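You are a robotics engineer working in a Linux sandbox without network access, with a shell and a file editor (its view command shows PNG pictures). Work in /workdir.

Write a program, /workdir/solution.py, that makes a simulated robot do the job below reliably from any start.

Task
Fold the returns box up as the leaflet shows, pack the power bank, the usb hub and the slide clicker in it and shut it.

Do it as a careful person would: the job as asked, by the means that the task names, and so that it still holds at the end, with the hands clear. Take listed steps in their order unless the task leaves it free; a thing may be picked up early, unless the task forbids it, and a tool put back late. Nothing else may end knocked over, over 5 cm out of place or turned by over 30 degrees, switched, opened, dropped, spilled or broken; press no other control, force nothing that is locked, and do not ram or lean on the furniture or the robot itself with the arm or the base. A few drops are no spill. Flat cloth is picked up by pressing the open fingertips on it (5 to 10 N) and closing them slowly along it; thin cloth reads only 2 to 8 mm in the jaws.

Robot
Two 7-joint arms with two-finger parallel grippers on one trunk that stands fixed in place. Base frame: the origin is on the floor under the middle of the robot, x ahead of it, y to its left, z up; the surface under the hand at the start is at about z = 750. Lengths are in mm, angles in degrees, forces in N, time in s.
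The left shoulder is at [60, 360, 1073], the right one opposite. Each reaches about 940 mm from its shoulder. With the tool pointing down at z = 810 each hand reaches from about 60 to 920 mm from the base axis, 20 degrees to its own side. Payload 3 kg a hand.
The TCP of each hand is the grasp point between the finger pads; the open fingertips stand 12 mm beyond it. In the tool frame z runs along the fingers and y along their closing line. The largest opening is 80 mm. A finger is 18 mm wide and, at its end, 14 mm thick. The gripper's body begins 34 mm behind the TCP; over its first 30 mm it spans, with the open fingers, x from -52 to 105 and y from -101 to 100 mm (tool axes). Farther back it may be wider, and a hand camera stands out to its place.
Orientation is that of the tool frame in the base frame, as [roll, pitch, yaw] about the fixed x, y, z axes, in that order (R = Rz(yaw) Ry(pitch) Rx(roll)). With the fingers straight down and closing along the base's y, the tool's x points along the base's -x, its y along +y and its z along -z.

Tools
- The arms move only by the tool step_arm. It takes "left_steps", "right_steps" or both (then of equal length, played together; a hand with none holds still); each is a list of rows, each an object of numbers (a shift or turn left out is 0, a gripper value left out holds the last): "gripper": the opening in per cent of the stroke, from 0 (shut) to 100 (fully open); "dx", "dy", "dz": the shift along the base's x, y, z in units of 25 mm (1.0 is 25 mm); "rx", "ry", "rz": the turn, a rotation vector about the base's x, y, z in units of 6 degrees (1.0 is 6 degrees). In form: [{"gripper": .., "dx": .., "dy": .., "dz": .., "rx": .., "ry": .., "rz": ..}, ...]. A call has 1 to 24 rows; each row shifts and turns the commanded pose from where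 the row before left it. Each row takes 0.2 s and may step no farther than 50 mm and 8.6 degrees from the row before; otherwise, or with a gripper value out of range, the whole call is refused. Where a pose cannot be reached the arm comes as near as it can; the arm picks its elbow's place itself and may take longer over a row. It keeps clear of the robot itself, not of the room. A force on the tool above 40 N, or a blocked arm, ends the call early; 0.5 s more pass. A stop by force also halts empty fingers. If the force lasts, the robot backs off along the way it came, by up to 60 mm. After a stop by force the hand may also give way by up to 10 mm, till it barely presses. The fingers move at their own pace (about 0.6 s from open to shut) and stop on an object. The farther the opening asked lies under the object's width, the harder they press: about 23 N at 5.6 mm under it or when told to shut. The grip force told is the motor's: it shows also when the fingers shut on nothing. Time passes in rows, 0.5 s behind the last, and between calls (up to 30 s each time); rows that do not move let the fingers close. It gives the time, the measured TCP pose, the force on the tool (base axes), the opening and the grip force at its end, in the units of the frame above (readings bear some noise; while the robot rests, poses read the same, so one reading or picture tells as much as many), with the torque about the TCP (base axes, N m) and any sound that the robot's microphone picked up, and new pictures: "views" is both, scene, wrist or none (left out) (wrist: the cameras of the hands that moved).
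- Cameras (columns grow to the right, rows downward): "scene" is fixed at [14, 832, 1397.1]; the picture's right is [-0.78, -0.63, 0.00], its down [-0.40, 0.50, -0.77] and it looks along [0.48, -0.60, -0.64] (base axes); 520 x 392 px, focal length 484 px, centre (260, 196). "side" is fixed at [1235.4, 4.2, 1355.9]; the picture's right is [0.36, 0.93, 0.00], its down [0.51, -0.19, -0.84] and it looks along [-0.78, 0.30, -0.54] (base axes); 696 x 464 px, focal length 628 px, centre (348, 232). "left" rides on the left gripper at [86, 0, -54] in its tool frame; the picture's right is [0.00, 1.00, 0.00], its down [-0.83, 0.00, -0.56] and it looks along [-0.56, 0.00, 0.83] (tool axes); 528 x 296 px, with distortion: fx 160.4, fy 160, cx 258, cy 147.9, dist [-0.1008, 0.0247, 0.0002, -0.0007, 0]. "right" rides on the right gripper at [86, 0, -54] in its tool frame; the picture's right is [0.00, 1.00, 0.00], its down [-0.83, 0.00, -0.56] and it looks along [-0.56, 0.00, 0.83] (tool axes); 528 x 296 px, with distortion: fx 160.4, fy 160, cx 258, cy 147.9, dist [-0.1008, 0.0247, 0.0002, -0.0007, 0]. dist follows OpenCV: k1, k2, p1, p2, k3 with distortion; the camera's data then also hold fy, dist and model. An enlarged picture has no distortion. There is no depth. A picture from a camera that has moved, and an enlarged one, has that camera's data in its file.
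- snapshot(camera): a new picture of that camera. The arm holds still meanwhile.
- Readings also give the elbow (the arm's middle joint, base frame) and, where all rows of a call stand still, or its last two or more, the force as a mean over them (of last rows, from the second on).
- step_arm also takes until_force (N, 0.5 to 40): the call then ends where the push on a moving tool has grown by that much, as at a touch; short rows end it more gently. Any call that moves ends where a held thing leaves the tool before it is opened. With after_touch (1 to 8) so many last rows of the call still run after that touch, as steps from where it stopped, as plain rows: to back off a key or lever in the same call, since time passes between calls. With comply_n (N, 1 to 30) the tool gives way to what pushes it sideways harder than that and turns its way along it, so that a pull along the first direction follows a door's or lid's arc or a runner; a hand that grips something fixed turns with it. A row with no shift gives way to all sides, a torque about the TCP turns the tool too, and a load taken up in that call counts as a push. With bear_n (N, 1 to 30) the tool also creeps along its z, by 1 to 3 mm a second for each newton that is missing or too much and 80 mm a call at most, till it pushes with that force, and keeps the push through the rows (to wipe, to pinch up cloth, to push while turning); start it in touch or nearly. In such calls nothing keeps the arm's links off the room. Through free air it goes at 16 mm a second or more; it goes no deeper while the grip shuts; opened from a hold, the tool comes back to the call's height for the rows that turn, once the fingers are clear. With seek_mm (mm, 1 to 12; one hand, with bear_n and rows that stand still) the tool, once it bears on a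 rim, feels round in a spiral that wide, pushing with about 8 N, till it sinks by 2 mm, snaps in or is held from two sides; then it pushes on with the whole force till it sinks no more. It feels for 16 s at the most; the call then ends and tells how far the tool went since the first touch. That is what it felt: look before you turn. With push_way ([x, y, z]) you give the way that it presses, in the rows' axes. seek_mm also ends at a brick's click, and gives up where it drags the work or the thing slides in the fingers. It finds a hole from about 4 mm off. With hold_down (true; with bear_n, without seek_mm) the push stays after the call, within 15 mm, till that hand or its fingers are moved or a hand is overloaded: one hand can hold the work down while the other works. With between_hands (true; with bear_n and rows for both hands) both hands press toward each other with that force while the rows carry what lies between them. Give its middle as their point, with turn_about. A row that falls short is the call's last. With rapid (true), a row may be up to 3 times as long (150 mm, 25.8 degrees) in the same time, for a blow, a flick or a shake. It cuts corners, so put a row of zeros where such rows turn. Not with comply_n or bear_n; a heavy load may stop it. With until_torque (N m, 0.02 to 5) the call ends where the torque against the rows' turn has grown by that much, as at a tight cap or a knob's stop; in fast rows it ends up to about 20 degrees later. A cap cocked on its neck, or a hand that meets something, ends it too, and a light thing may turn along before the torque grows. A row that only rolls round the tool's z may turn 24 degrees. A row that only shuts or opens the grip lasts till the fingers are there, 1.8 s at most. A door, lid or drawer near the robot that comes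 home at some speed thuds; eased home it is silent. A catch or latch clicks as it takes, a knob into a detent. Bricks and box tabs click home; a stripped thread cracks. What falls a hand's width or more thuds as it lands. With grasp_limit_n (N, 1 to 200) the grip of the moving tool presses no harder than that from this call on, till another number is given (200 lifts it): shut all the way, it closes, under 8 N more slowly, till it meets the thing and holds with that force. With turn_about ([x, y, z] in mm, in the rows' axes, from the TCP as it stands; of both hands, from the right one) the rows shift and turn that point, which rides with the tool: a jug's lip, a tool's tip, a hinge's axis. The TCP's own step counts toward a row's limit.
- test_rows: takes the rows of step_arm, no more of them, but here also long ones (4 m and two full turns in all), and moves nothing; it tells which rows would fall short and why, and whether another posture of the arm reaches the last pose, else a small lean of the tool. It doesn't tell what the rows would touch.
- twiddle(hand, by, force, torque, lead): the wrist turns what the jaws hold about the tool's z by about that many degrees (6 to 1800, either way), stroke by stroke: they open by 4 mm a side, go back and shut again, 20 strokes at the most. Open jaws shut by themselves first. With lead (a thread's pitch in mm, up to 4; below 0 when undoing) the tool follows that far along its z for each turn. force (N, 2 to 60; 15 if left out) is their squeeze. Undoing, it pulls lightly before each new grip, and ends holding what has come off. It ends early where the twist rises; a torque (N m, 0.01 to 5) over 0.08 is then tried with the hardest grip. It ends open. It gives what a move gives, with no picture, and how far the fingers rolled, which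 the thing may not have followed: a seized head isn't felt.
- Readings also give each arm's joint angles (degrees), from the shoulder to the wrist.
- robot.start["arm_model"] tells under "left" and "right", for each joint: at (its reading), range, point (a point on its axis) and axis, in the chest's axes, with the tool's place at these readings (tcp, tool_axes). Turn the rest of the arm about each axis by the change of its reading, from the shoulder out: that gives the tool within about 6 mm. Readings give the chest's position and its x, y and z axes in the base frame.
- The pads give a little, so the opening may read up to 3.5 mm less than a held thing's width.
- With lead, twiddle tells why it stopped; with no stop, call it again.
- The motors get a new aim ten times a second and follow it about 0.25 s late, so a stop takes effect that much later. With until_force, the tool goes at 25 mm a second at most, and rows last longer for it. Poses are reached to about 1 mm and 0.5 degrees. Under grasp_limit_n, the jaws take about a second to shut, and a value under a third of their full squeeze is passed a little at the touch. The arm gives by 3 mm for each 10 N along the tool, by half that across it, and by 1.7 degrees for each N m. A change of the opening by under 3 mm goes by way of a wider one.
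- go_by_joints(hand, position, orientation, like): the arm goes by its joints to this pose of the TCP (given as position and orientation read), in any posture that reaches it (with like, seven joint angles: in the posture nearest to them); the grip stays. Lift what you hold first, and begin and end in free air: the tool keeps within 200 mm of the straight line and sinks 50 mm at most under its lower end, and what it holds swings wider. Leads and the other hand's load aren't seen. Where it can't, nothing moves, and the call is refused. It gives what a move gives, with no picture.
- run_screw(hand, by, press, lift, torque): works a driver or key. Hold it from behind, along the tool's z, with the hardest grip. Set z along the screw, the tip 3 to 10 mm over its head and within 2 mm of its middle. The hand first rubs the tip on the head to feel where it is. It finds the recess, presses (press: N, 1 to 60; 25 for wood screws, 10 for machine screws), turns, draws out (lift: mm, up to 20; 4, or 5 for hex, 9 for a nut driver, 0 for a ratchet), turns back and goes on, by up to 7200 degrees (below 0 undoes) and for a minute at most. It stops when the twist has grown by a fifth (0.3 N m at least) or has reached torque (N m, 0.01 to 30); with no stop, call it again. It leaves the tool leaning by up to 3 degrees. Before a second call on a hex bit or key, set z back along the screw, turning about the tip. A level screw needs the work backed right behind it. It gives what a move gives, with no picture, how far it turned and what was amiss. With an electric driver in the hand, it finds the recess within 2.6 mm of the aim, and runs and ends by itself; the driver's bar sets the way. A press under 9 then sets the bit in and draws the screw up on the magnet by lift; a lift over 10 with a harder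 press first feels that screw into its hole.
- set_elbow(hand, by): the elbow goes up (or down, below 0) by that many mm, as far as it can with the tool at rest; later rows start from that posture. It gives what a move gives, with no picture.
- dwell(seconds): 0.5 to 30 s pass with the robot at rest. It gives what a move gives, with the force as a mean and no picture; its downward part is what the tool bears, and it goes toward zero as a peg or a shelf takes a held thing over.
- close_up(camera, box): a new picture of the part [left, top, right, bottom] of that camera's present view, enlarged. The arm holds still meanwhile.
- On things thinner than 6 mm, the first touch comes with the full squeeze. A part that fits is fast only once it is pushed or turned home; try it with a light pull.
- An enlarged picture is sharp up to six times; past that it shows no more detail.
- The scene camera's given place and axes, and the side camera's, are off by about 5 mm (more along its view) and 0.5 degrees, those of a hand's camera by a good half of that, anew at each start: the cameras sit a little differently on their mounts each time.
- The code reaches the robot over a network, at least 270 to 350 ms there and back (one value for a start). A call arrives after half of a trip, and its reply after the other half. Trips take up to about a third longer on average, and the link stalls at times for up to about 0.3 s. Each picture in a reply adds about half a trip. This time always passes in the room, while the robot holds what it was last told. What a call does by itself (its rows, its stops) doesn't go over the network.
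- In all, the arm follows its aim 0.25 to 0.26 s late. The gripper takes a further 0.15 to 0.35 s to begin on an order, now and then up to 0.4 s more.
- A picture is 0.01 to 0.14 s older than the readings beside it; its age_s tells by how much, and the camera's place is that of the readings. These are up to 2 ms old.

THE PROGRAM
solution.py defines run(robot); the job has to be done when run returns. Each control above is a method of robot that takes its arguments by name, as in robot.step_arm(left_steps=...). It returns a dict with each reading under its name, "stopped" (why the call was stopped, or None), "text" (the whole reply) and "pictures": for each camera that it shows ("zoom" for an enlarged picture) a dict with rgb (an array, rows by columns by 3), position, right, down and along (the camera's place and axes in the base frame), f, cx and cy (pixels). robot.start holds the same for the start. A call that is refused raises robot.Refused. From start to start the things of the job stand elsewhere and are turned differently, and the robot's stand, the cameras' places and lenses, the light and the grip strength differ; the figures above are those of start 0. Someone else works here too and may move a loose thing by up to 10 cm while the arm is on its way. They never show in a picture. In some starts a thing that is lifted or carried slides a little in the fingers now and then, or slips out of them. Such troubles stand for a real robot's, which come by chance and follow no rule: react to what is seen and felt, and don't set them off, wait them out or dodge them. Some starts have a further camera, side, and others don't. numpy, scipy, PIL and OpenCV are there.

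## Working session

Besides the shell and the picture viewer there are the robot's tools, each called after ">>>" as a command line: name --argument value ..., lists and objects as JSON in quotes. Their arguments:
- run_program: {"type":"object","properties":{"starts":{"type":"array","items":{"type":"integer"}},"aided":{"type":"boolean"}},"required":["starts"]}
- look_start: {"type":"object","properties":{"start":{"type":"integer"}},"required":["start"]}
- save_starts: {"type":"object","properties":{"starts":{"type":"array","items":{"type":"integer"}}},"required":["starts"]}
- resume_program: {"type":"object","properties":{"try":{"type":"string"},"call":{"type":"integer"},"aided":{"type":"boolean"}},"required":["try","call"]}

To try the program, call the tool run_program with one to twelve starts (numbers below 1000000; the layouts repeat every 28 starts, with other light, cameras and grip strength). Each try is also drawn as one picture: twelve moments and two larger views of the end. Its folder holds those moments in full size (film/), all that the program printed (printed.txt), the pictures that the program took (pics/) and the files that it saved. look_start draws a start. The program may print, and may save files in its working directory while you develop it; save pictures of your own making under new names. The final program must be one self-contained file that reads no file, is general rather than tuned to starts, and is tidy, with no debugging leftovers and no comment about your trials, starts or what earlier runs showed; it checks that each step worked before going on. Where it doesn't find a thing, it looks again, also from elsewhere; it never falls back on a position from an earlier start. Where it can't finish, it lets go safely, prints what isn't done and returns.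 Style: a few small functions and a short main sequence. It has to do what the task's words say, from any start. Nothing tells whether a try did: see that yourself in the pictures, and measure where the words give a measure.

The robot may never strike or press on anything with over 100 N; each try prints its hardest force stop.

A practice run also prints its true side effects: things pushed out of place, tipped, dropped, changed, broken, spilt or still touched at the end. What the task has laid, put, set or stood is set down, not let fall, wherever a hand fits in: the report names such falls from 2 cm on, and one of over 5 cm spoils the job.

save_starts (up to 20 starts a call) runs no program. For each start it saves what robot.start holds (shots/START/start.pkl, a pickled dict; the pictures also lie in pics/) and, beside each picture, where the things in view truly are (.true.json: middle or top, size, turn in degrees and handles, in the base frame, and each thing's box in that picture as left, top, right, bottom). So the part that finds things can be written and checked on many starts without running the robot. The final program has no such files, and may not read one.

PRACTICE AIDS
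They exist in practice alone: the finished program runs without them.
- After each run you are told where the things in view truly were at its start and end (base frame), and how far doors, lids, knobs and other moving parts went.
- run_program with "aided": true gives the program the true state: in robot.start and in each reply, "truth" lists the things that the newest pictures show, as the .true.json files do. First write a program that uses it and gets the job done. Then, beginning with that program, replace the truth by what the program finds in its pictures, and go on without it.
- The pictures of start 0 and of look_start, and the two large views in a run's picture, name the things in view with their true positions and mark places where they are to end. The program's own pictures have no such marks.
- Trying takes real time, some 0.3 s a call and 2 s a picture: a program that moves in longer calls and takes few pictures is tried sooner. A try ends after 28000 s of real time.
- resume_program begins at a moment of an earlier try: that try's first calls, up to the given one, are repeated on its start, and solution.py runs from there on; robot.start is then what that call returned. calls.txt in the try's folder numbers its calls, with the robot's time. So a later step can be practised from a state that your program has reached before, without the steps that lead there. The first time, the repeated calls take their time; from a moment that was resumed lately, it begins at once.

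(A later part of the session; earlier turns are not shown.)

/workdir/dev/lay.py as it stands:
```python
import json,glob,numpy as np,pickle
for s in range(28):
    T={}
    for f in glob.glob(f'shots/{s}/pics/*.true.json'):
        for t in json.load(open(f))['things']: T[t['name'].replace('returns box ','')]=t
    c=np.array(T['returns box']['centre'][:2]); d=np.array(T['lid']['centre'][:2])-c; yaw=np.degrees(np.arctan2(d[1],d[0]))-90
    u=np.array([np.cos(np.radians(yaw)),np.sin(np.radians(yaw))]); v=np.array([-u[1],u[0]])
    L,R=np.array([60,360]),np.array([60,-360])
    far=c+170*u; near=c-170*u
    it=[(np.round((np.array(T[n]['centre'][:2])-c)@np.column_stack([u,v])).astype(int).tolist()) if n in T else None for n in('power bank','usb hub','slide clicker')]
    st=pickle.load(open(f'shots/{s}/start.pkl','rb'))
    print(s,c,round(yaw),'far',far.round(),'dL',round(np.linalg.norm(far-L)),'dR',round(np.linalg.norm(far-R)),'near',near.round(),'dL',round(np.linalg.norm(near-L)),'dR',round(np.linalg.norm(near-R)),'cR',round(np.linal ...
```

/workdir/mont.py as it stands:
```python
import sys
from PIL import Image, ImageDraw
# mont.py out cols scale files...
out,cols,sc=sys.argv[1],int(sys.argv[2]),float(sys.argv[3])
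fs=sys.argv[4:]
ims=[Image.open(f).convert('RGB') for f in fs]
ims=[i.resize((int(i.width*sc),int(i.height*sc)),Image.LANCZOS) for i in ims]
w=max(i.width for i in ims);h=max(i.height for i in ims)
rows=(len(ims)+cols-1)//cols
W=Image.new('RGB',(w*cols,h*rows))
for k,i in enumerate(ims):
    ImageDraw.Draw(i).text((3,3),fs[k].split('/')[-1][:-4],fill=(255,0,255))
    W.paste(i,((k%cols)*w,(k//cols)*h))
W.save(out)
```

```bash
cd /workdir; cut -c1-200 runs/028_start11/printed.txt | head -36
```

```text
hold 7.6 l p[44.6 41.7 17.7] e[ 0.5 -0.8  9.5] f[-6.9  2.4 25. ] o0.1 g22.5 
bite 17.0 r p[-159.6   -9.8   12.4] e[-0.6  0.2  0.7] f[-3.3  1.5  0.5] o70.0 g0.1 
bite 19.0 r p[-158.1   -9.4   12.4] e[-3.1  0.6  0.7] f[-8.6 -0.8  2.6] o69.9 g0.0 
bite 20.7 r p[-156.8   -9.    12.3] e[-3.7  1.   0.6] f[-13.3  -4.    5.3] o69.9 g0.2 
up 23.8 r p[-146.1   -9.6   38.5] e[ 0.4  0.4 -0.6] f[-0.7 -0.   0.1] o70.0 g0.1 
 {'left side': 0.6} [([580.0, 244.0, 751.0], 16.0, 0)]
bite2 30.3 r p[-161.3  -14.2   12.6] e[-1.3  0.8  0. ] f[-5.8  0.8  0.1] o69.9 g0.1 
90 35.8 l p[44.5 41.8 17.6] e[5.5 0.1 9.4] f[ 6.8  0.8 18.4] o0.1 g23.3 | r p[-109.7  -12.9   64.4] e[ 2.4  2.1 12. ] f[-2.5 -1.4 19.5] o69.9 g0.0 
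over158 39.7 l p[44.1 41.9 17.5] e[5.1 0.2 9.3] f[ 6.1  0.7 19.1] o0.1 g22.5 | r p[-76.3 -13.4  35.5] e[0.3 1.6 7.6] f[-5.8 -2.5 13.3] o70.1 g0.0 
 {'left side': 78.7, 'left front ear': -15.0, 'left back ear': -15.0} [([581.0, 244.0, 751.0], 16.0, 0)]
 {'left back ear': -15.0, 'left side': 78.6, 'left front ear': -15.0} [([577.0, 243.0, 751.0], 16.0, 0)]
grip 54.9 l p[-101.7   29.8   26.6] e[-0.1 -0.2  0.6] f[-0.1 -0.4 -0.1] o2.8 g28.9 
carried 57.9 l p[-100.1   30.5   26.5] e[1.5 0.5 0.5] f[-1.2  1.2  4.7] o2.8 g29.1 
 {'left back ear': -14.9, 'left side': 78.8, 'left front ear': -15.0} [([521.0, 171.0, 751.0], 12.0, 0)]
[521. 171. 750.] 11.873849102373597
CHECKPOINT moved call 25
grip 71.9 r p[-100.1  -24.9   23. ] e[1.5 0.1 0. ] f[-0.2 -0.7 -0.3] o2.7 g29.3 
bite 80.8 l p[160.9  12.6  12.8] e[1.9 2.6 1.1] f[5.8 1.  0.7] o69.8 g0.0 
bite 82.9 l p[158.7  12.3  12.8] e[3.4 2.3 1.1] f[8.5 0.5 0.4] o69.8 g0.1 
bite 84.5 l p[157.5  13.4  13. ] e[4.2 3.4 1.3] f[10.7  1.1  0. ] o69.8 g0.1 
up 87.6 l p[153.5  13.3  42.9] e[6.8 3.3 3.8] f[17.5  3.6  2.1] o69.8 g0.1 
 {'left side': 89.9, 'left front ear': -14.9, 'left back ear': -14.9} [([523.0, 170.0, 752.0], 12.0, 0)]
bite2 93.9 l p[161.7  16.5  12.8] e[1.7 1.5 0.2] f[3.2 1.  0.4] o69.9 g0.2 
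bite2 95.6 l p[160.3  17.2  12.5] e[ 2.5  2.2 -0.1] f[ 6.3  0.8 -0.1] o69.9 g0.0 
STOPPED stopped in row 18 (left hand): the force on the tool passed its limit at 42 N (the readings are from after the stop); the commanded pose is now the measured one []
90 100.6 l p[139.5  20.4  60.6] e[0. 0. 0.] f[-0.6 -0.7  0.3] o69.8 g0.1 | r p[-113.2  -23.3   22.9] e[-11.6   1.7  -0.1] f[ 0.5 -0.7  0.2] o2.7 g28.9 
over158 104.4 l p[76.7 15.3 28.7] e[0.1 0.3 0.8] f[ 0.1 -0.5 -0.3] o69.8 g0.0 | r p[-113.5  -23.2   22.8] e[-11.9   1.8  -0.2] f[ 0.9 -0.4 -0.1] o2.7 g29.2 
 {'left side': 91.6, 'left front ear': -14.9, 'left back ear': -14.9} [([508.0, 170.0, 752.0], 12.0, 0)]
 {'left lid wing': 0.5, 'left back ear': -14.9, 'left side': 78.8, 'left front ear': -14.9} [([508.0, 170.0, 752.0], 12.0, 0)]
[508. 170. 750.] 12.435441502527652
Traceback (most recent call last):
  File "solution.py", line 274, in run
```

View /workdir/runs/028_start11/film.png

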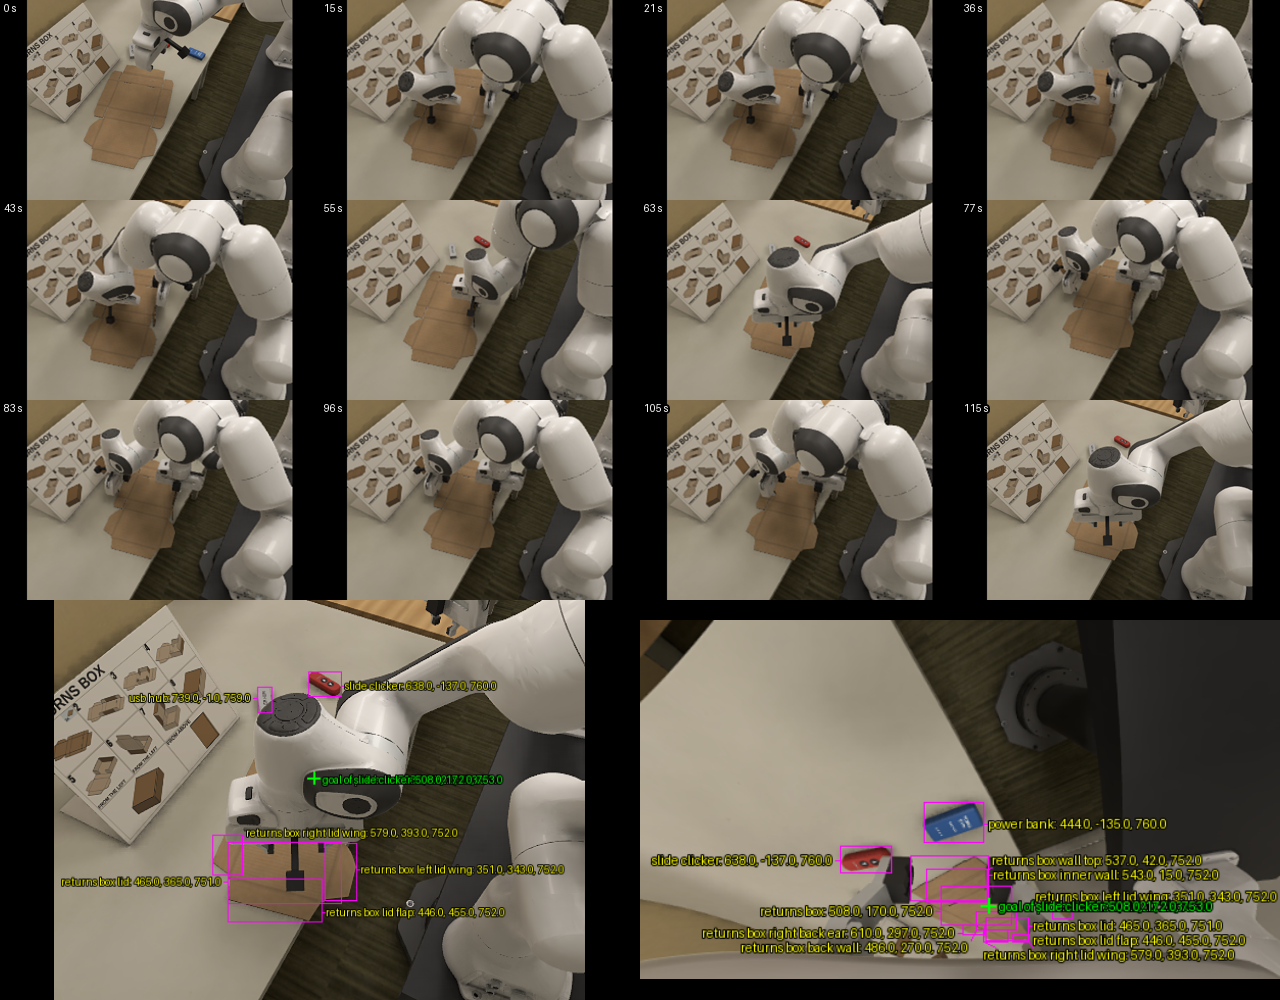

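```bash
cd /workdir; ls runs/028_start11/pics/*.png | xargs -n1 basename | tr '\n' ' '; ls runs/028_start11/film; python3 mont.py v/a.png 2 1.3 $(ls runs/028_start11/pics/*_left.png | tail -1) $(ls runs/028_start11/pics/*_right.png | tail -1)
```

```text
000_left.png 000_right.png 000_scene.png 000_side.png 013_right.png 022_zoom.png 025_zoom.png 033_zoom.png 048_left.png 057_zoom.png 061_zoom.png 00_0s.png
01_15s.png
02_21s.png
03_36s.png
04_43s.png
05_55s.png
06_63s.png
07_77s.png
08_83s.png
09_96s.png
10_105s.png
11_115s.png
```

View /workdir/v/a.png

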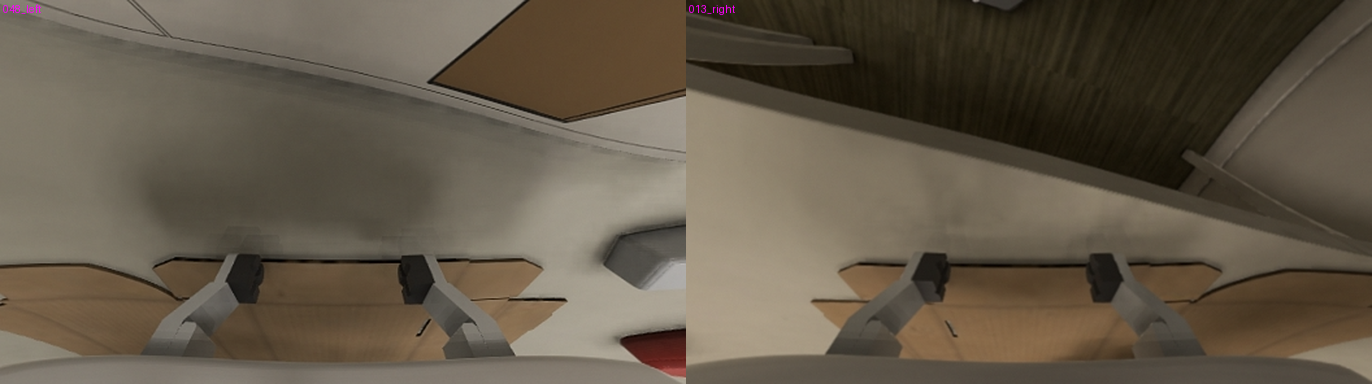

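```bash
cd /workdir; ls; cat dev/lib0.py
```

```text
__pycache__
ck
dev
geo.py
mk.sh
mont.py
pics
runs
shots
solution.py
start0
summ.py
v
import numpy as np, pickle, math, cv2
from scipy.spatial.transform import Rotation as Rot
np.set_printoptions(precision=1, suppress=True, linewidth=200)
def A(*x): return np.array(x,float)
def unit(v):
    v=np.asarray(v,float); return v/np.linalg.norm(v)
def rot(axis,deg): return Rot.from_rotvec(unit(axis)*np.radians(deg)).as_matrix()
X,Y,Z=np.eye(3)
DOWN=np.diag([-1.,1,-1])
def tool(z,y):
    z=unit(z); y=unit(np.asarray(y,float)-np.dot(y,z)*z); return np.column_stack([np.cross(y,z),y,z])
class Bot:
    def __init__(s,robot):
        s.r=robot; s.last=robot.start; s.cmd={}; s.truth={}; s.n=0; s.cams=dict(robot.start.get('pictures') or {})
        s.take(robot.start)
        for h in('left','right'): s.sync(h)
    def take(s,r):
        if r is not s.r.start: s.n+=1
        s.clock=r.get('clock')
        if 'left_position' in r: s.last=r
        for t in r.get('truth') or []: s.truth[t['name'].replace('returns box ','')]=t
        return r
    def pos(s,h): return np.array(s.last[h+'_position'],float)
    def ori(s,h): return Rot.from_euler('xyz',s.last[h+'_orientation'],degrees=True).as_matrix()
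    def force(s,h): return np.array(s.last[h+'_wrist_force'],float)
    def sync(s,h): s.cmd[h]=(s.pos(h),s.ori(h))
    def rows(s,h,way):
        p,R=s.cmd[h]; out=[]
        for w in way:
            q,S=w[0],w[1]
            d=(q-p)/25; r=np.degrees(Rot.from_matrix(S@R.T).as_rotvec())/6
            row=dict(dx=d[0],dy=d[1],dz=d[2],rx=r[0],ry=r[1],rz=r[2])
            if len(w)>2 and w[2] is not None: row['gripper']=min(100,max(0,w[2]/0.8))
            out.append({k:float(v) for k,v in row.items()}); p,R=q,S
        return out
    def interp(s,a,b,n):
        r=Rot.from_matrix(b[1]@a[1].T).as_rotvec()
        g=b[2] if len(b)>2 else None
        return [(a[0]+(b[0]-a[0])*k/n,Rot.from_rotvec(r*k/n).as_matrix()@a[1],g) for k in range(1,n+1)]
    def count(s,a,b,mm,deg):
        return max(1,math.ceil(np.linalg.norm(b[0]-a[0])/mm),math.ceil(np.degrees(Rot.from_matrix(b[1]@a[1].T).magnitude())/deg))
    def go(s,left=None,right=None,mm=40,deg=8,hold=0,**kw):
        ways={h:([w] if isinstance(w,tuple) else list(w)) for h,w in(('left',left),('right',right)) if w is not None}
        n=max(len(w) for w in ways.values())
        cur={h:s.cmd[h] for h in ways}; full={h:[] for h in ways}
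        for k in range(n):
            nx={h:w[min(k,len(w)-1)] for h,w in ways.items()}
            m=max(s.count(cur[h],nx[h],mm,deg) for h in ways)
            for h in ways: full[h]+=s.interp(cur[h],nx[h],m)
            cur=nx
        for h in ways: full[h]+=[full[h][-1]]*hold
        N=len(next(iter(full.values())))
        views=kw.pop('views',None)
        for i in range(0,N,24):
            a={h+'_steps':s.rows(h,full[h][i:i+24]) for h in ways}
            if views and i+24>=N: a['views']=views
            r=s.take(s.r.step_arm(**a,**kw))
            for h in ways: s.cmd[h]=full[h][i:i+24][-1][:2]
            if r['stopped'] or 'out of reach' in r['text']:
                if 'as much as was asked' not in r['text']: print('STOPPED',r['stopped'],[l for l in r['text'].split('\n') if 'reach' in l])
                for h in ways: s.sync(h)
                break
        return r
    def show(s,tag='',hands=('left','right'),F=None):
        o=[]
        for h in hands:
            p,f,e=s.pos(h),s.force(h),s.pos(h)-s.cmd[h][0]
            if F is not None: p,f,e=F.loc(p),F.R.T@f,F.R.T@e
            o.append(f"{h[0]} p{p} e{e} f{f} o{s.last[h+'_opening']} g{s.last[h+'_grasp_force']}")
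        extra=[l for l in s.last['text'].split('\n') if not l.startswith(('left_','right_','chest','clock','left joints','right joints'))]
        extra=[l[:150] for l in extra if not l.startswith(('stopped in','stops so far'))]
        print(tag,s.last['clock'],' | '.join(o),extra or '')
    def snap(s,cam):
        r=s.take(s.r.snapshot(camera=cam)); s.fresh=r.get('truth'); return r['pictures'][cam]
    def zoom(s,cam,box):
        r=s.take(s.r.close_up(camera=cam,box=[int(v) for v in box])); s.fresh=r.get('truth'); return r['pictures']['zoom']
    def angles(s,tag=''):
        print(tag,{t['name'][12:]:t['now'] for t in s.fresh or [] if 'now' in t and abs(t['now'])>0.4}, [(t['centre'],t['yaw'],t['tilt']) for t in s.fresh or [] if t['name']=='returns box'])
class Frame:
    def __init__(s,x,y,yaw,z=750.): s.o=A(x,y,z); s.yaw=yaw; s.R=rot(Z,yaw)
    def p(s,*u): return s.o+s.R@np.array(u,float).reshape(3)
    def loc(s,p): return (np.asarray(p)-s.o)@s.R
    def pose(s,u,R,g=None): return (s.p(u),s.R@R,g)
def project(pic,P):
    d=np.atleast_2d(P)-pic['position']
    z=d@pic['along']; x=d@pic['right']/z; y=d@pic['down']/z
    if 'dist' in pic:
        k1,k2,p1,p2,k3=pic['dist']; r2=x*x+y*y; g=1+r2*(k1+r2*(k2+r2*k3))
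        x,y=x*g+2*p1*x*y+p2*(r2+2*x*x),y*g+p1*(r2+2*y*y)+2*p2*x*y
    return np.stack([pic['cx']+pic['f']*x,pic['cy']+pic.get('fy',pic['f'])*y],-1)
def true_frame(b):
    T=b.truth; c=A(*T['returns box']['centre'][:2])
    if 'lid' in T and abs(T['lid']['now'])<2 and abs(T['back wall']['now'])<2:
        d=A(*T['lid']['centre'][:2])-c; yaw=np.degrees(np.arctan2(d[1],d[0]))-90
    else: yaw=T['returns box']['yaw']
    return Frame(c[0],c[1],yaw)

def view(b,F,cam='scene',c=(0,0,20),r=170,tag=''):
    pic=b.cams[cam]
    q=project(pic,F.p(c))[0]; w=r*pic['f']/np.linalg.norm(F.p(c)-pic['position']); H,W=pic['rgb'].shape[:2]; h=w*H/W
    x0=min(max(0,q[0]-w),W-2*w); y0=min(max(0,q[1]-h),H-2*h)
    z=b.zoom(cam,[x0,y0,x0+2*w,y0+2*h]); b.angles(tag); return z
def H(yaw=0,lean=(0,0)):
    """hand pointing down, turned by yaw, its body leaning by (deg toward +u, deg toward +v)"""
    l=math.hypot(*lean)
    R=rot(Z,yaw)@DOWN
    return rot([-lean[1],lean[0],0],l)@R if l else R
def tip(F,u,R,g=None,off=(0,0,12)):
    return F.pose(A(*u)-R@A(*off),R,g)
def press(b,h,F,u,R,g=0,n=12):
    b.go(**{h:tip(F,(u[0],u[1],u[2]+10),R,g)})
    b.go(**{h:[(b.cmd[h][0],b.cmd[h][1])]*4},bear_n=n,hold_down=True); b.sync(h)
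def settle(b,h,pose,tol=0.35,n=4):
    """bring the measured position to the pose; returns the command offset"""
    for k in range(n):
        e=pose[0]-b.pos(h)
        if np.abs(e).max()<tol: break
        b.go(**{h:(b.cmd[h][0]+0.8*e,pose[1])},hold=1)
    return b.cmd[h][0]-pose[0]
def sh(pose,d): return (pose[0]+d,)+tuple(pose[1:])
def press(b,h,F,u,R,g=None,n=12):
    low=np.abs(R[2,0])*9+np.abs(R[2,1])*14
    b.go(**{h:tip(F,(u[0],u[1],u[2]+low+5),R,g)},mm=15)
    b.go(**{h:tip(F,(u[0],u[1],u[2]+low-3),R,g)},mm=1.2)
    b.go(**{h:[(b.cmd[h][0],b.cmd[h][1])]*3},bear_n=n,hold_down=True); b.sync(h)

def ck(b,name,F):
    b.go(left=b.cmd['left'])if False else None
    b.take(b.r.dwell(seconds=0.5))
    pickle.dump(dict(cmd=b.cmd,cams=b.cams,F=(F.o[0],F.o[1],F.yaw),n=b.n,truth=b.truth),open(f"/workdir/ck/{b.last['clock']}_{b.last['left_position'][0]}.pkl",'wb'))
    print('CHECKPOINT',name,'call',b.n)
def begin(robot):
    b=Bot(robot)
    if robot.start['clock']==0: return b,true_frame(b)
    S=pickle.load(open(nearest_ck(b),'rb'))
    b.cmd,b.cams,b.n,b.truth=S['cmd'],S['cams'],S['n'],S['truth']
    return b,Frame(*S['F'])
def nearest_ck(b):
    import glob,os
    fs=glob.glob('/workdir/ck/*.pkl')
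    def d(f):
        c,x=map(float,os.path.basename(f)[:-4].split('_')); return round(abs(c-b.last['clock'])+abs(x-b.last['left_position'][0]),1),-os.path.getmtime(f)
    f=min(fs,key=d); print('resume',f,b.last['clock'],b.last['left_position'][0]); return f
```

```bash
cd /workdir; cat dev/st.py; cat dev/e7.py; ls dev; ls start0 start0/pics
```

```text
# ---- stages (dev) ----
def yaw_of(h,R):
    zt=R[:,2]; ax=np.cross(zt,-Z); n=np.linalg.norm(ax)
    U=Rot.from_rotvec(ax/n*math.asin(min(1,n))).as_matrix()@R if n>1e-6 else R
    y=math.degrees(math.atan2(-U[1,0],-U[0,0]))
    lo=-260 if h=='left' else -100
    return (y-lo)%360+lo
def travel(b,zsafe=110,**to):
    ways={}
    for h,t in to.items():
        p,R=b.cmd[h]; z=max(750+zsafe+12,0)
        a=A(p[0],p[1],max(p[2],z)); c=A(t[0][0],t[0][1],max(t[0][2],z))
        y0,y1=yaw_of(h,R),yaw_of(h,t[1]); g=t[2] if len(t)>2 else None
        ways[h]=[(a,R),((a+c)/2,H((y0+y1)/2),g),(c,t[1],g),t]
    return b.go(**ways,mm=35,hold=1)
def touch(b,h,F,u,R,g,depth):
    low=abs(R[2,0])*9
    travel(b,**{h:tip(F,(u[0],u[1],u[2]+low+6),R,g)})
    b.go(**{h:tip(F,(u[0],u[1],u[2]+low-depth),R,g)},mm=1.5,hold=2)
def cs(a): return math.cos(math.radians(a)),math.sin(math.radians(a))
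def edge_pose(F,s,v,u,z,lean=0,g=None):
    return tip(F,(s*u,v,z),H(-180 if s>0 else 0,(s*lean,0)),g,off=(-9,0,12))
def pairs(b,F,v,L,**kw):
    return b.go(left=[edge_pose(F,1,v,*x) for x in L],right=[edge_pose(F,-1,v,*x) for x in L],**kw)
def lift_pair(b,F,v,hinge,L,g):
    E=hinge+L
    travel(b,left=edge_pose(F,1,v,E+8,8,g=g),right=edge_pose(F,-1,v,E+8,8,g=g))
    pairs(b,F,v,[(E+8,2),(E+4,1.2)],mm=1.5,hold=1); b.show('low',F=F)
    way=[(E-k,1.1) for k in(-2,0,2,4,5)]
    for a,i in((2,5),(4,5),(7,5),(10,5),(14,5),(18,4.5),(22,4),(26,4),(30,3.5),(35,3)):
        c,s=cs(a); way.append((hinge+L*c-i,1.1+L*s))
    pairs(b,F,v,way,hold=2); b.show('first',F=F)
    pairs(b,F,v,[(E+8,way[-1][1])],mm=8)
def fold_flap(b,F,h,s,v,hinge,L,g,top,a0=12):
    P=lambda u,z,lean=0: edge_pose(F,s,v,u,z,lean,g)
    E=hinge+L; drop=1.5+L*cs(a0)[1]-3
    b.go(**{h:[P(E+8,8),P(E+6,3)]},mm=8)
    way=[P(E,3)]
    for a in np.arange(a0,91,4):
        c,sn=cs(a); way.append(P(hinge+L*c+1.5*sn-2*c,1.5+L*sn-drop))
    r=L-drop
    def out(a):
        c,sn=cs(a); return P(hinge+r*c+1.5*sn,1.5+r*sn-1.5*c,min(10,(a-90)*.3) if a>90 else 0)
    b.go(**{h:way},mm=6); b.show('90',F=F)
    b.go(**{h:[out(a) for a in np.linspace(95,top,12)]},hold=3); b.show(f'over{top}',F=F)
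    b.go(**{h:[out(a) for a in np.linspace(top,90,9)]+[P(hinge+25,r)]},mm=8)
def home(b,*hands):
    travel(b,**{h:(A(400,430 if h=='left' else -250,950),H(-60 if h=='left' else 60)) for h in hands})
def look(b,F,tag=''):
    view(b,F,'side',r=260,c=(0,40,20),tag=tag)
def fold_ear(b,F,h,s,e,top=150):
    R=H(-90 if h=='left' else 90); z=30
    def P(a,g=80,r=38):
        c,sn=cs(a); w=1.5+7*abs(c)+9*abs(sn)
        u=101.6-r*sn+w*c; v=73.2+r*c+w*sn
        return tip(F,(s*(u+7+g/2),e*v,z),R,g)
    start=P(0); start=sh(start,F.R@A(s*14,0,0))
    travel(b,zsafe=75,**{h:start})
    way=[P(a) for a in range(0,121,10)]
    l=45
    def Q(g): return tip(F,(s*(103.1-g/2),e*(73.2-l+9),z),R,g)
    ge=2+1.6+l*math.tan(math.radians(180-top))
    way+=[P(130,70),Q(56),Q(48),Q(40),Q(32),Q(ge)]
    b.go(**{h:way},hold=4); b.show('ear',[h],F=F); b.zoom(h,[130,60,400,210]); b.angles()
    b.go(**{h:[Q(40),Q(56),P(130,70),P(120),P(100),P(80),P(65)]},mm=12)
    b.go(**{h:sh(b.cmd[h],40*Z)},mm=12)
def grip_wall(b,F,h,s,v,lean=0,z=25):
    R=H(-90 if h=='left' else 90,(0,lean))
    travel(b,zsafe=80,**{h:tip(F,(s*101.6,v,z),R,44)})
    b.go(**{h:[tip(F,(s*101.6,v,z),R,g) for g in(30,20,10,0)]},hold=3); b.show('grip',[h],F=F)
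def hold(b,F,h,u,v,yaw,lean,depth=6):
    R=H(yaw,lean)
    C=np.array([[x,y,12.] for x in(-9,9) for y in(-14,14)])@R.T; c=C[np.argmin(C[:,2])]
    P=lambda z:F.pose(A(u,v,z)-c,R,0)
    travel(b,**{h:P(9)}); b.go(**{h:P(3-depth)},mm=1.5,hold=2); b.show('hold',[h],F=F)
def bite(b,F,h,s,v,hinge,L,g,z=-.3,want=12,top=35,step=3.5):
    P=lambda u,z: edge_pose(F,s,v,u,z,0,g)
    E=hinge+L
    travel(b,**{h:P(E+6,8)})
    u=E-3
    b.go(**{h:[P(E+5,3),P(E+3,1.5),P(E+2,1),P(E+1,.8),P(E,.4),P(E-1,z)]},mm=2)
    for k in range(5):
        b.go(**{h:P(u,z)},mm=1.2,hold=2); f=s*(F.R.T@b.force(h))[0]; b.show('bite',[h],F=F)
        if f>want-1.5: break
        u-=min(4,(want-f)/1.7)
    way=[P(u-L*(1-cs(a)[0])+max(0,a-12)*.12,z+L*cs(a)[1]*.93) for a in [1.5]+list(np.arange(step,top+.1,step))]
    b.go(**{h:way}); b.show('up',[h],F=F)
    b.go(**{h:[sh(way[-1],F.R@A(s*22,0,0)),P(E+8,15)]},mm=8); b.snap(h); b.angles()
def let_go(b,h,g=40):
    b.go(**{h:(*b.cmd[h][:2],g)},hold=2)
def carry(b,h,F,G,lift=1):
    p,R=b.cmd[h]; u=F.loc(p); S=F.R.T@R
    n=max(np.linalg.norm(G.o-F.o)/12,abs(G.yaw-F.yaw)/3); way=[]
    for t in np.linspace(0,1,int(n)+2)[1:]:
        o=F.o+(G.o-F.o)*t; way.append(Frame(o[0],o[1],F.yaw+(G.yaw-F.yaw)*t).pose(u+lift*Z,S))
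    b.go(**{h:way+[G.pose(u,S)]},hold=2); b.show('carried',[h],F=G)

def fold_flap(b,F,h,s,v,hinge,L,g,top,a0=8,z=.6,want=7):
    P=lambda u,z,lean=0: edge_pose(F,s,v,u,z,lean,g)
    E=hinge+L
    u=E-2
    b.go(**{h:[P(E+8,8),P(E+5,3),P(E+3,1.5),P(E+2,1)]},mm=5)
    for k in range(5):
        b.go(**{h:P(u,z)},mm=1.5,hold=2); f=s*(F.R.T@b.force(h))[0]; b.show('bite2',[h],F=F)
        if f>want-1.5: break
        u-=min(4,(want-f)/1.7)
    i0=hinge+L*cs(a0)[0]-u; way=[]; r=L-12
    for a in np.linspace(a0,90,21)[1:]:
        c,sn=cs(a); t=(a-a0)/(90-a0)
        way.append(P(hinge+L*c+1.5*sn*t-i0*max(0,1-2*t),z+L*(sn-cs(a0)[1])*(1-.1*t)))
    def out(a):
        c,sn=cs(a); return P(hinge+r*c+1.5*sn,1.5+r*sn-1.5*c,min(10,(a-90)*.3) if a>90 else 0)
    b.go(**{h:way},hold=3); b.show('90',F=F)
    b.go(**{h:[out(a) for a in np.linspace(95,top,12)]},hold=3); b.show(f'over{top}',F=F)
    b.go(**{h:[out(a) for a in np.linspace(top,90,9)]+[P(hinge+25,r)]},mm=8)
def run(robot):
    b,F=begin(robot)
    if F.yaw>5: w,o,sv='right','left',-1
    else: w,o,sv='left','right',1
    hold(b,F,o,55,-45*sv,-90 if o=='left' else 90,(12,-25*sv),depth=12)
    bite(b,F,w,-1,10*sv,101.6,51.4,70); F=true_frame(b)
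    fold_flap(b,F,w,-1,15*sv,101.6,51.4,70,158); look(b,F)
    home(b,'left','right'); look(b,F); F=true_frame(b); assert b.truth['left side']['now']>70
    grip_wall(b,F,'left',-1,30,z=14); G=Frame(520,170,12); carry(b,'left',F,G); let_go(b,'left')
    home(b,'left'); look(b,G); F=true_frame(b); print(F.o,F.yaw)
    ck(b,'moved',F)
    grip_wall(b,F,'right',-1,-25,z=11)
    bite(b,F,'left',1,10,101.6,51.4,70)
    fold_flap(b,F,'left',1,15,101.6,51.4,70,158); look(b,F)
    let_go(b,'right')
    home(b,'left','right'); look(b,F); F=true_frame(b); print(F.o,F.yaw); assert b.truth['right side']['now']>70
    ck(b,'sides',F)
    touch(b,'left',F,(0,170,3),H(-90),80,4)
    for s in(1,-1):
        fold_ear(b,F,'right',s,-1); look(b,F)
    home(b,'left','right')
    touch(b,'right',F,(0,-160,3),H(90),80,4)
    for s in(1,-1):
        fold_ear(b,F,'left',s,1); look(b,F)
    home(b,'left','right');view(b,F,r=200);look(b,F)
    ck(b,'ears',F)
e1.py
e2.py
e3.py
e4.py
e5.py
e6.py
e7.py
e8.py
e9.py
lay.py
lay2.py
lib0.py
rect.py
st.py
start0:
pics

start0/pics:
000_left.json
000_left.png
000_right.json
000_right.png
000_scene.json
000_scene.png
000_side.json
000_side.png
```

View /workdir/start0/pics/000_side.png

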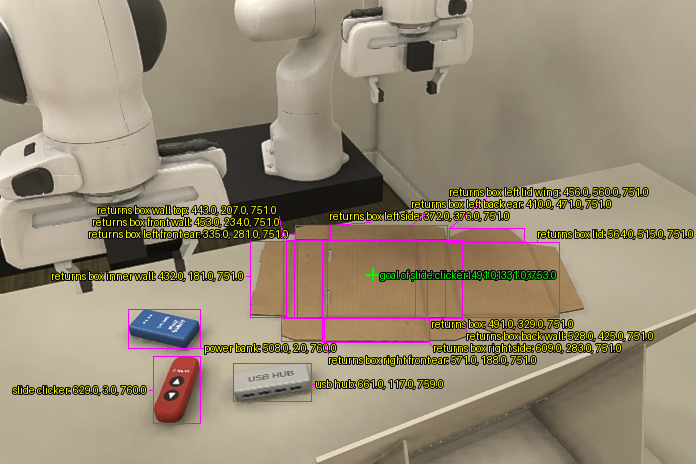

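```bash
cd /workdir; ls v pics runs/028_start11 runs/028_start11/pics | head -120; python dev/lay.py | head -40
```

```text
pics:

runs/028_start11:
calls.txt
film
film.png
pics
printed.txt
solution.py

runs/028_start11/pics:
000_left.json
000_left.png
000_right.json
000_right.png
000_scene.json
000_scene.png
000_side.json
000_side.png
013_right.json
013_right.png
022_zoom.json
022_zoom.png
025_zoom.json
025_zoom.png
033_zoom.json
033_zoom.png
048_left.json
048_left.png
057_zoom.json
057_zoom.png
061_zoom.json
061_zoom.png

v:
a.png
b.png
scenes0.png
scenes1.png
0 [491. 329.] -21 far [649. 267.] dL 597 dR 860 near [333. 391.] dL 275 dR 799 cR 813 [[135, -298], [236, -135], [248, -253]] ['scene', 'right', 'left', 'side']
1 [649. 244.] -3 far [819. 236.] dL 769 dR 965 near [479. 252.] dL 433 dR 742 cR 844 [[-186, -334], [-50, -368], [77, -271]] ['scene', 'right', 'left', 'side']
2 [494. 263.] 41 far [623. 374.] dL 563 dR 925 near [365. 152.] dL 369 dR 596 cR 759 [[-182, -175], [-321, -313], [-67, -334]] ['scene', 'right', 'left', 'side']
3 [518. 137.] -8 far [686. 112.] dL 673 dR 784 near [350. 162.] dL 351 dR 597 cR 676 [[-145, -348], [13, -322], [-69, -383]] ['scene', 'right', 'left', 'side']
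4 [618.  61.] 24 far [774. 129.] dL 750 dR 865 near [462.  -7.] dL 545 dR 535 cR 699 [[-237, -271], [-92, -267], [-1, -310]] ['scene', 'right', 'left', 'side']
5 [496. 156.] -24 far [652.  88.] dL 651 dR 742 near [340. 224.] dL 311 dR 648 cR 676 [[280, -141], [194, -195], [386, -238]] ['scene', 'right', 'left', 'side']
6 [576. 181.] -21 far [735. 120.] dL 716 dR 828 near [417. 242.] dL 376 dR 700 cR 748 [[385, -250], [31, -287], [230, -268]] ['scene', 'right', 'left', 'side']
7 [705. 333.] -4 far [875. 320.] dL 815 dR 1061 near [535. 346.] dL 476 dR 851 cR 947 [[16, -284], [11, -441], [125, -423]] ['scene', 'right', 'left', 'side']
8 [704. 194.] -1 far [874. 191.] dL 831 dR 983 near [534. 197.] dL 501 dR 731 cR 850 [[-218, -315], [-95, -276], [99, -265]] ['scene', 'right', 'left', 'side']
9 [448. 176.] 25 far [603. 247.] dL 554 dR 814 near [293. 105.] dL 346 dR 520 cR 662 [[-202, -247], [-146, -367], [9, -306]] ['scene', 'right', 'left', 'side']
10 [512. 229.] -41 far [641. 118.] dL 629 dR 752 near [383. 340.] dL 324 dR 771 cR 742 [[94, -281], [211, -236], [285, -102]] ['scene', 'right', 'left', 'side']
11 [575. 242.] 15 far [739. 287.] dL 683 dR 938 near [411. 197.] dL 387 dR 658 cR 792 [[-227, -329], [93, -278], [-40, -382]] ['scene', 'right', 'left', 'side']
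12 [679.  92.] -25 far [834.  21.] dL 844 dR 862 near [524. 163.] dL 505 dR 699 cR 766 [[-93, -340], [-2, -283], [157, -266]] ['scene', 'right', 'left', 'side']
13 [676.  99.] -15 far [841.  56.] dL 838 dR 885 near [511. 142.] dL 501 dR 675 cR 768 [[24, -454], [-27, -333], [149, -454]] ['scene', 'right', 'left', 'side']
14 [505. 108.] 11 far [672. 141.] dL 650 dR 791 near [338.  75.] dL 399 dR 516 cR 646 [[-100, -240], [8, -261], [-13, -416]] ['scene', 'right', 'left', 'side']
15 [534. 132.] 2 far [704. 139.] dL 681 dR 814 near [364. 125.] dL 384 dR 573 cR 683 [[-149, -182], [15, -308], [159, -262]] ['scene', 'right', 'left', 'side']
16 [601. 120.] 29 far [749. 203.] dL 707 dR 890 near [453.  37.] dL 508 dR 558 cR 723 [[-204, -182], [-80, -261], [19, -278]] ['scene', 'right', 'left', 'side']
17 [621. 165.] 25 far [776. 236.] dL 726 dR 931 near [466.  94.] dL 486 dR 609 cR 768 [[149, -313], [-302, -293], [-126, -267]] ['scene', 'right', 'left', 'side']
18 [527. 183.] 20 far [687. 241.] dL 638 dR 868 near [367. 125.] dL 387 dR 574 cR 716 [[-244, -416], [-204, -119], [-5, -291]] ['scene', 'right', 'left', 'side']
19 [464. 112.] 10 far [631. 143.] dL 611 dR 761 near [297.  81.] dL 366 dR 501 cR 621 [[-64, -301], [249, -281], [49, -205]] ['scene', 'right', 'left', 'side']
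20 [553.  96.] -22 far [711.  32.] dL 728 dR 760 near [395. 160.] dL 391 dR 619 cR 672 [[21, -263], [150, -205], [217, -307]] ['scene', 'right', 'left', 'side']
21 [572.  77.] -30 far [720.  -7.] dL 755 dR 748 near [424. 161.] dL 415 dR 635 cR 673 [[61, -263], [203, 24], [140, -255]] ['scene', 'right', 'left', 'side']
22 [627. 332.] -19 far [788. 277.] dL 733 dR 968 near [466. 387.] dL 407 dR 850 cR 895 [[-49, -431], [164, -201], [79, -343]] ['scene', 'right', 'left', 'side']
23 [585. 135.] 11 far [752. 168.] dL 718 dR 870 near [418. 102.] dL 442 dR 584 cR 722 [[-155, -337], [-14, -282], [175, -292]] ['scene', 'right', 'left', 'side']
24 [517. 209.] -1 far [687. 205.] dL 646 dR 844 near [347. 213.] dL 322 dR 641 cR 730 [[-56, -269], [229, -322], [45, -383]] ['scene', 'right', 'left', 'side']
25 [696. 160.] -4 far [866. 149.] dL 833 dR 953 near [526. 171.] dL 503 dR 707 cR 822 [[-179, -328], [-78, -273], [89, -268]] ['scene', 'right', 'left', 'side']
26 [570. 178.] 9 far [738. 204.] dL 696 dR 882 near [402. 152.] dL 401 dR 615 cR 741 [[118, -396], [-84, -446], [-56, -268]] ['scene', 'right', 'left', 'side']
27 [568. 173.] 18 far [729. 227.] dL 682 dR 890 near [407. 119.] dL 422 dR 592 cR 736 [[-122, -230], [193, -269], [25, -290]] ['scene', 'right', 'left', 'side']
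```

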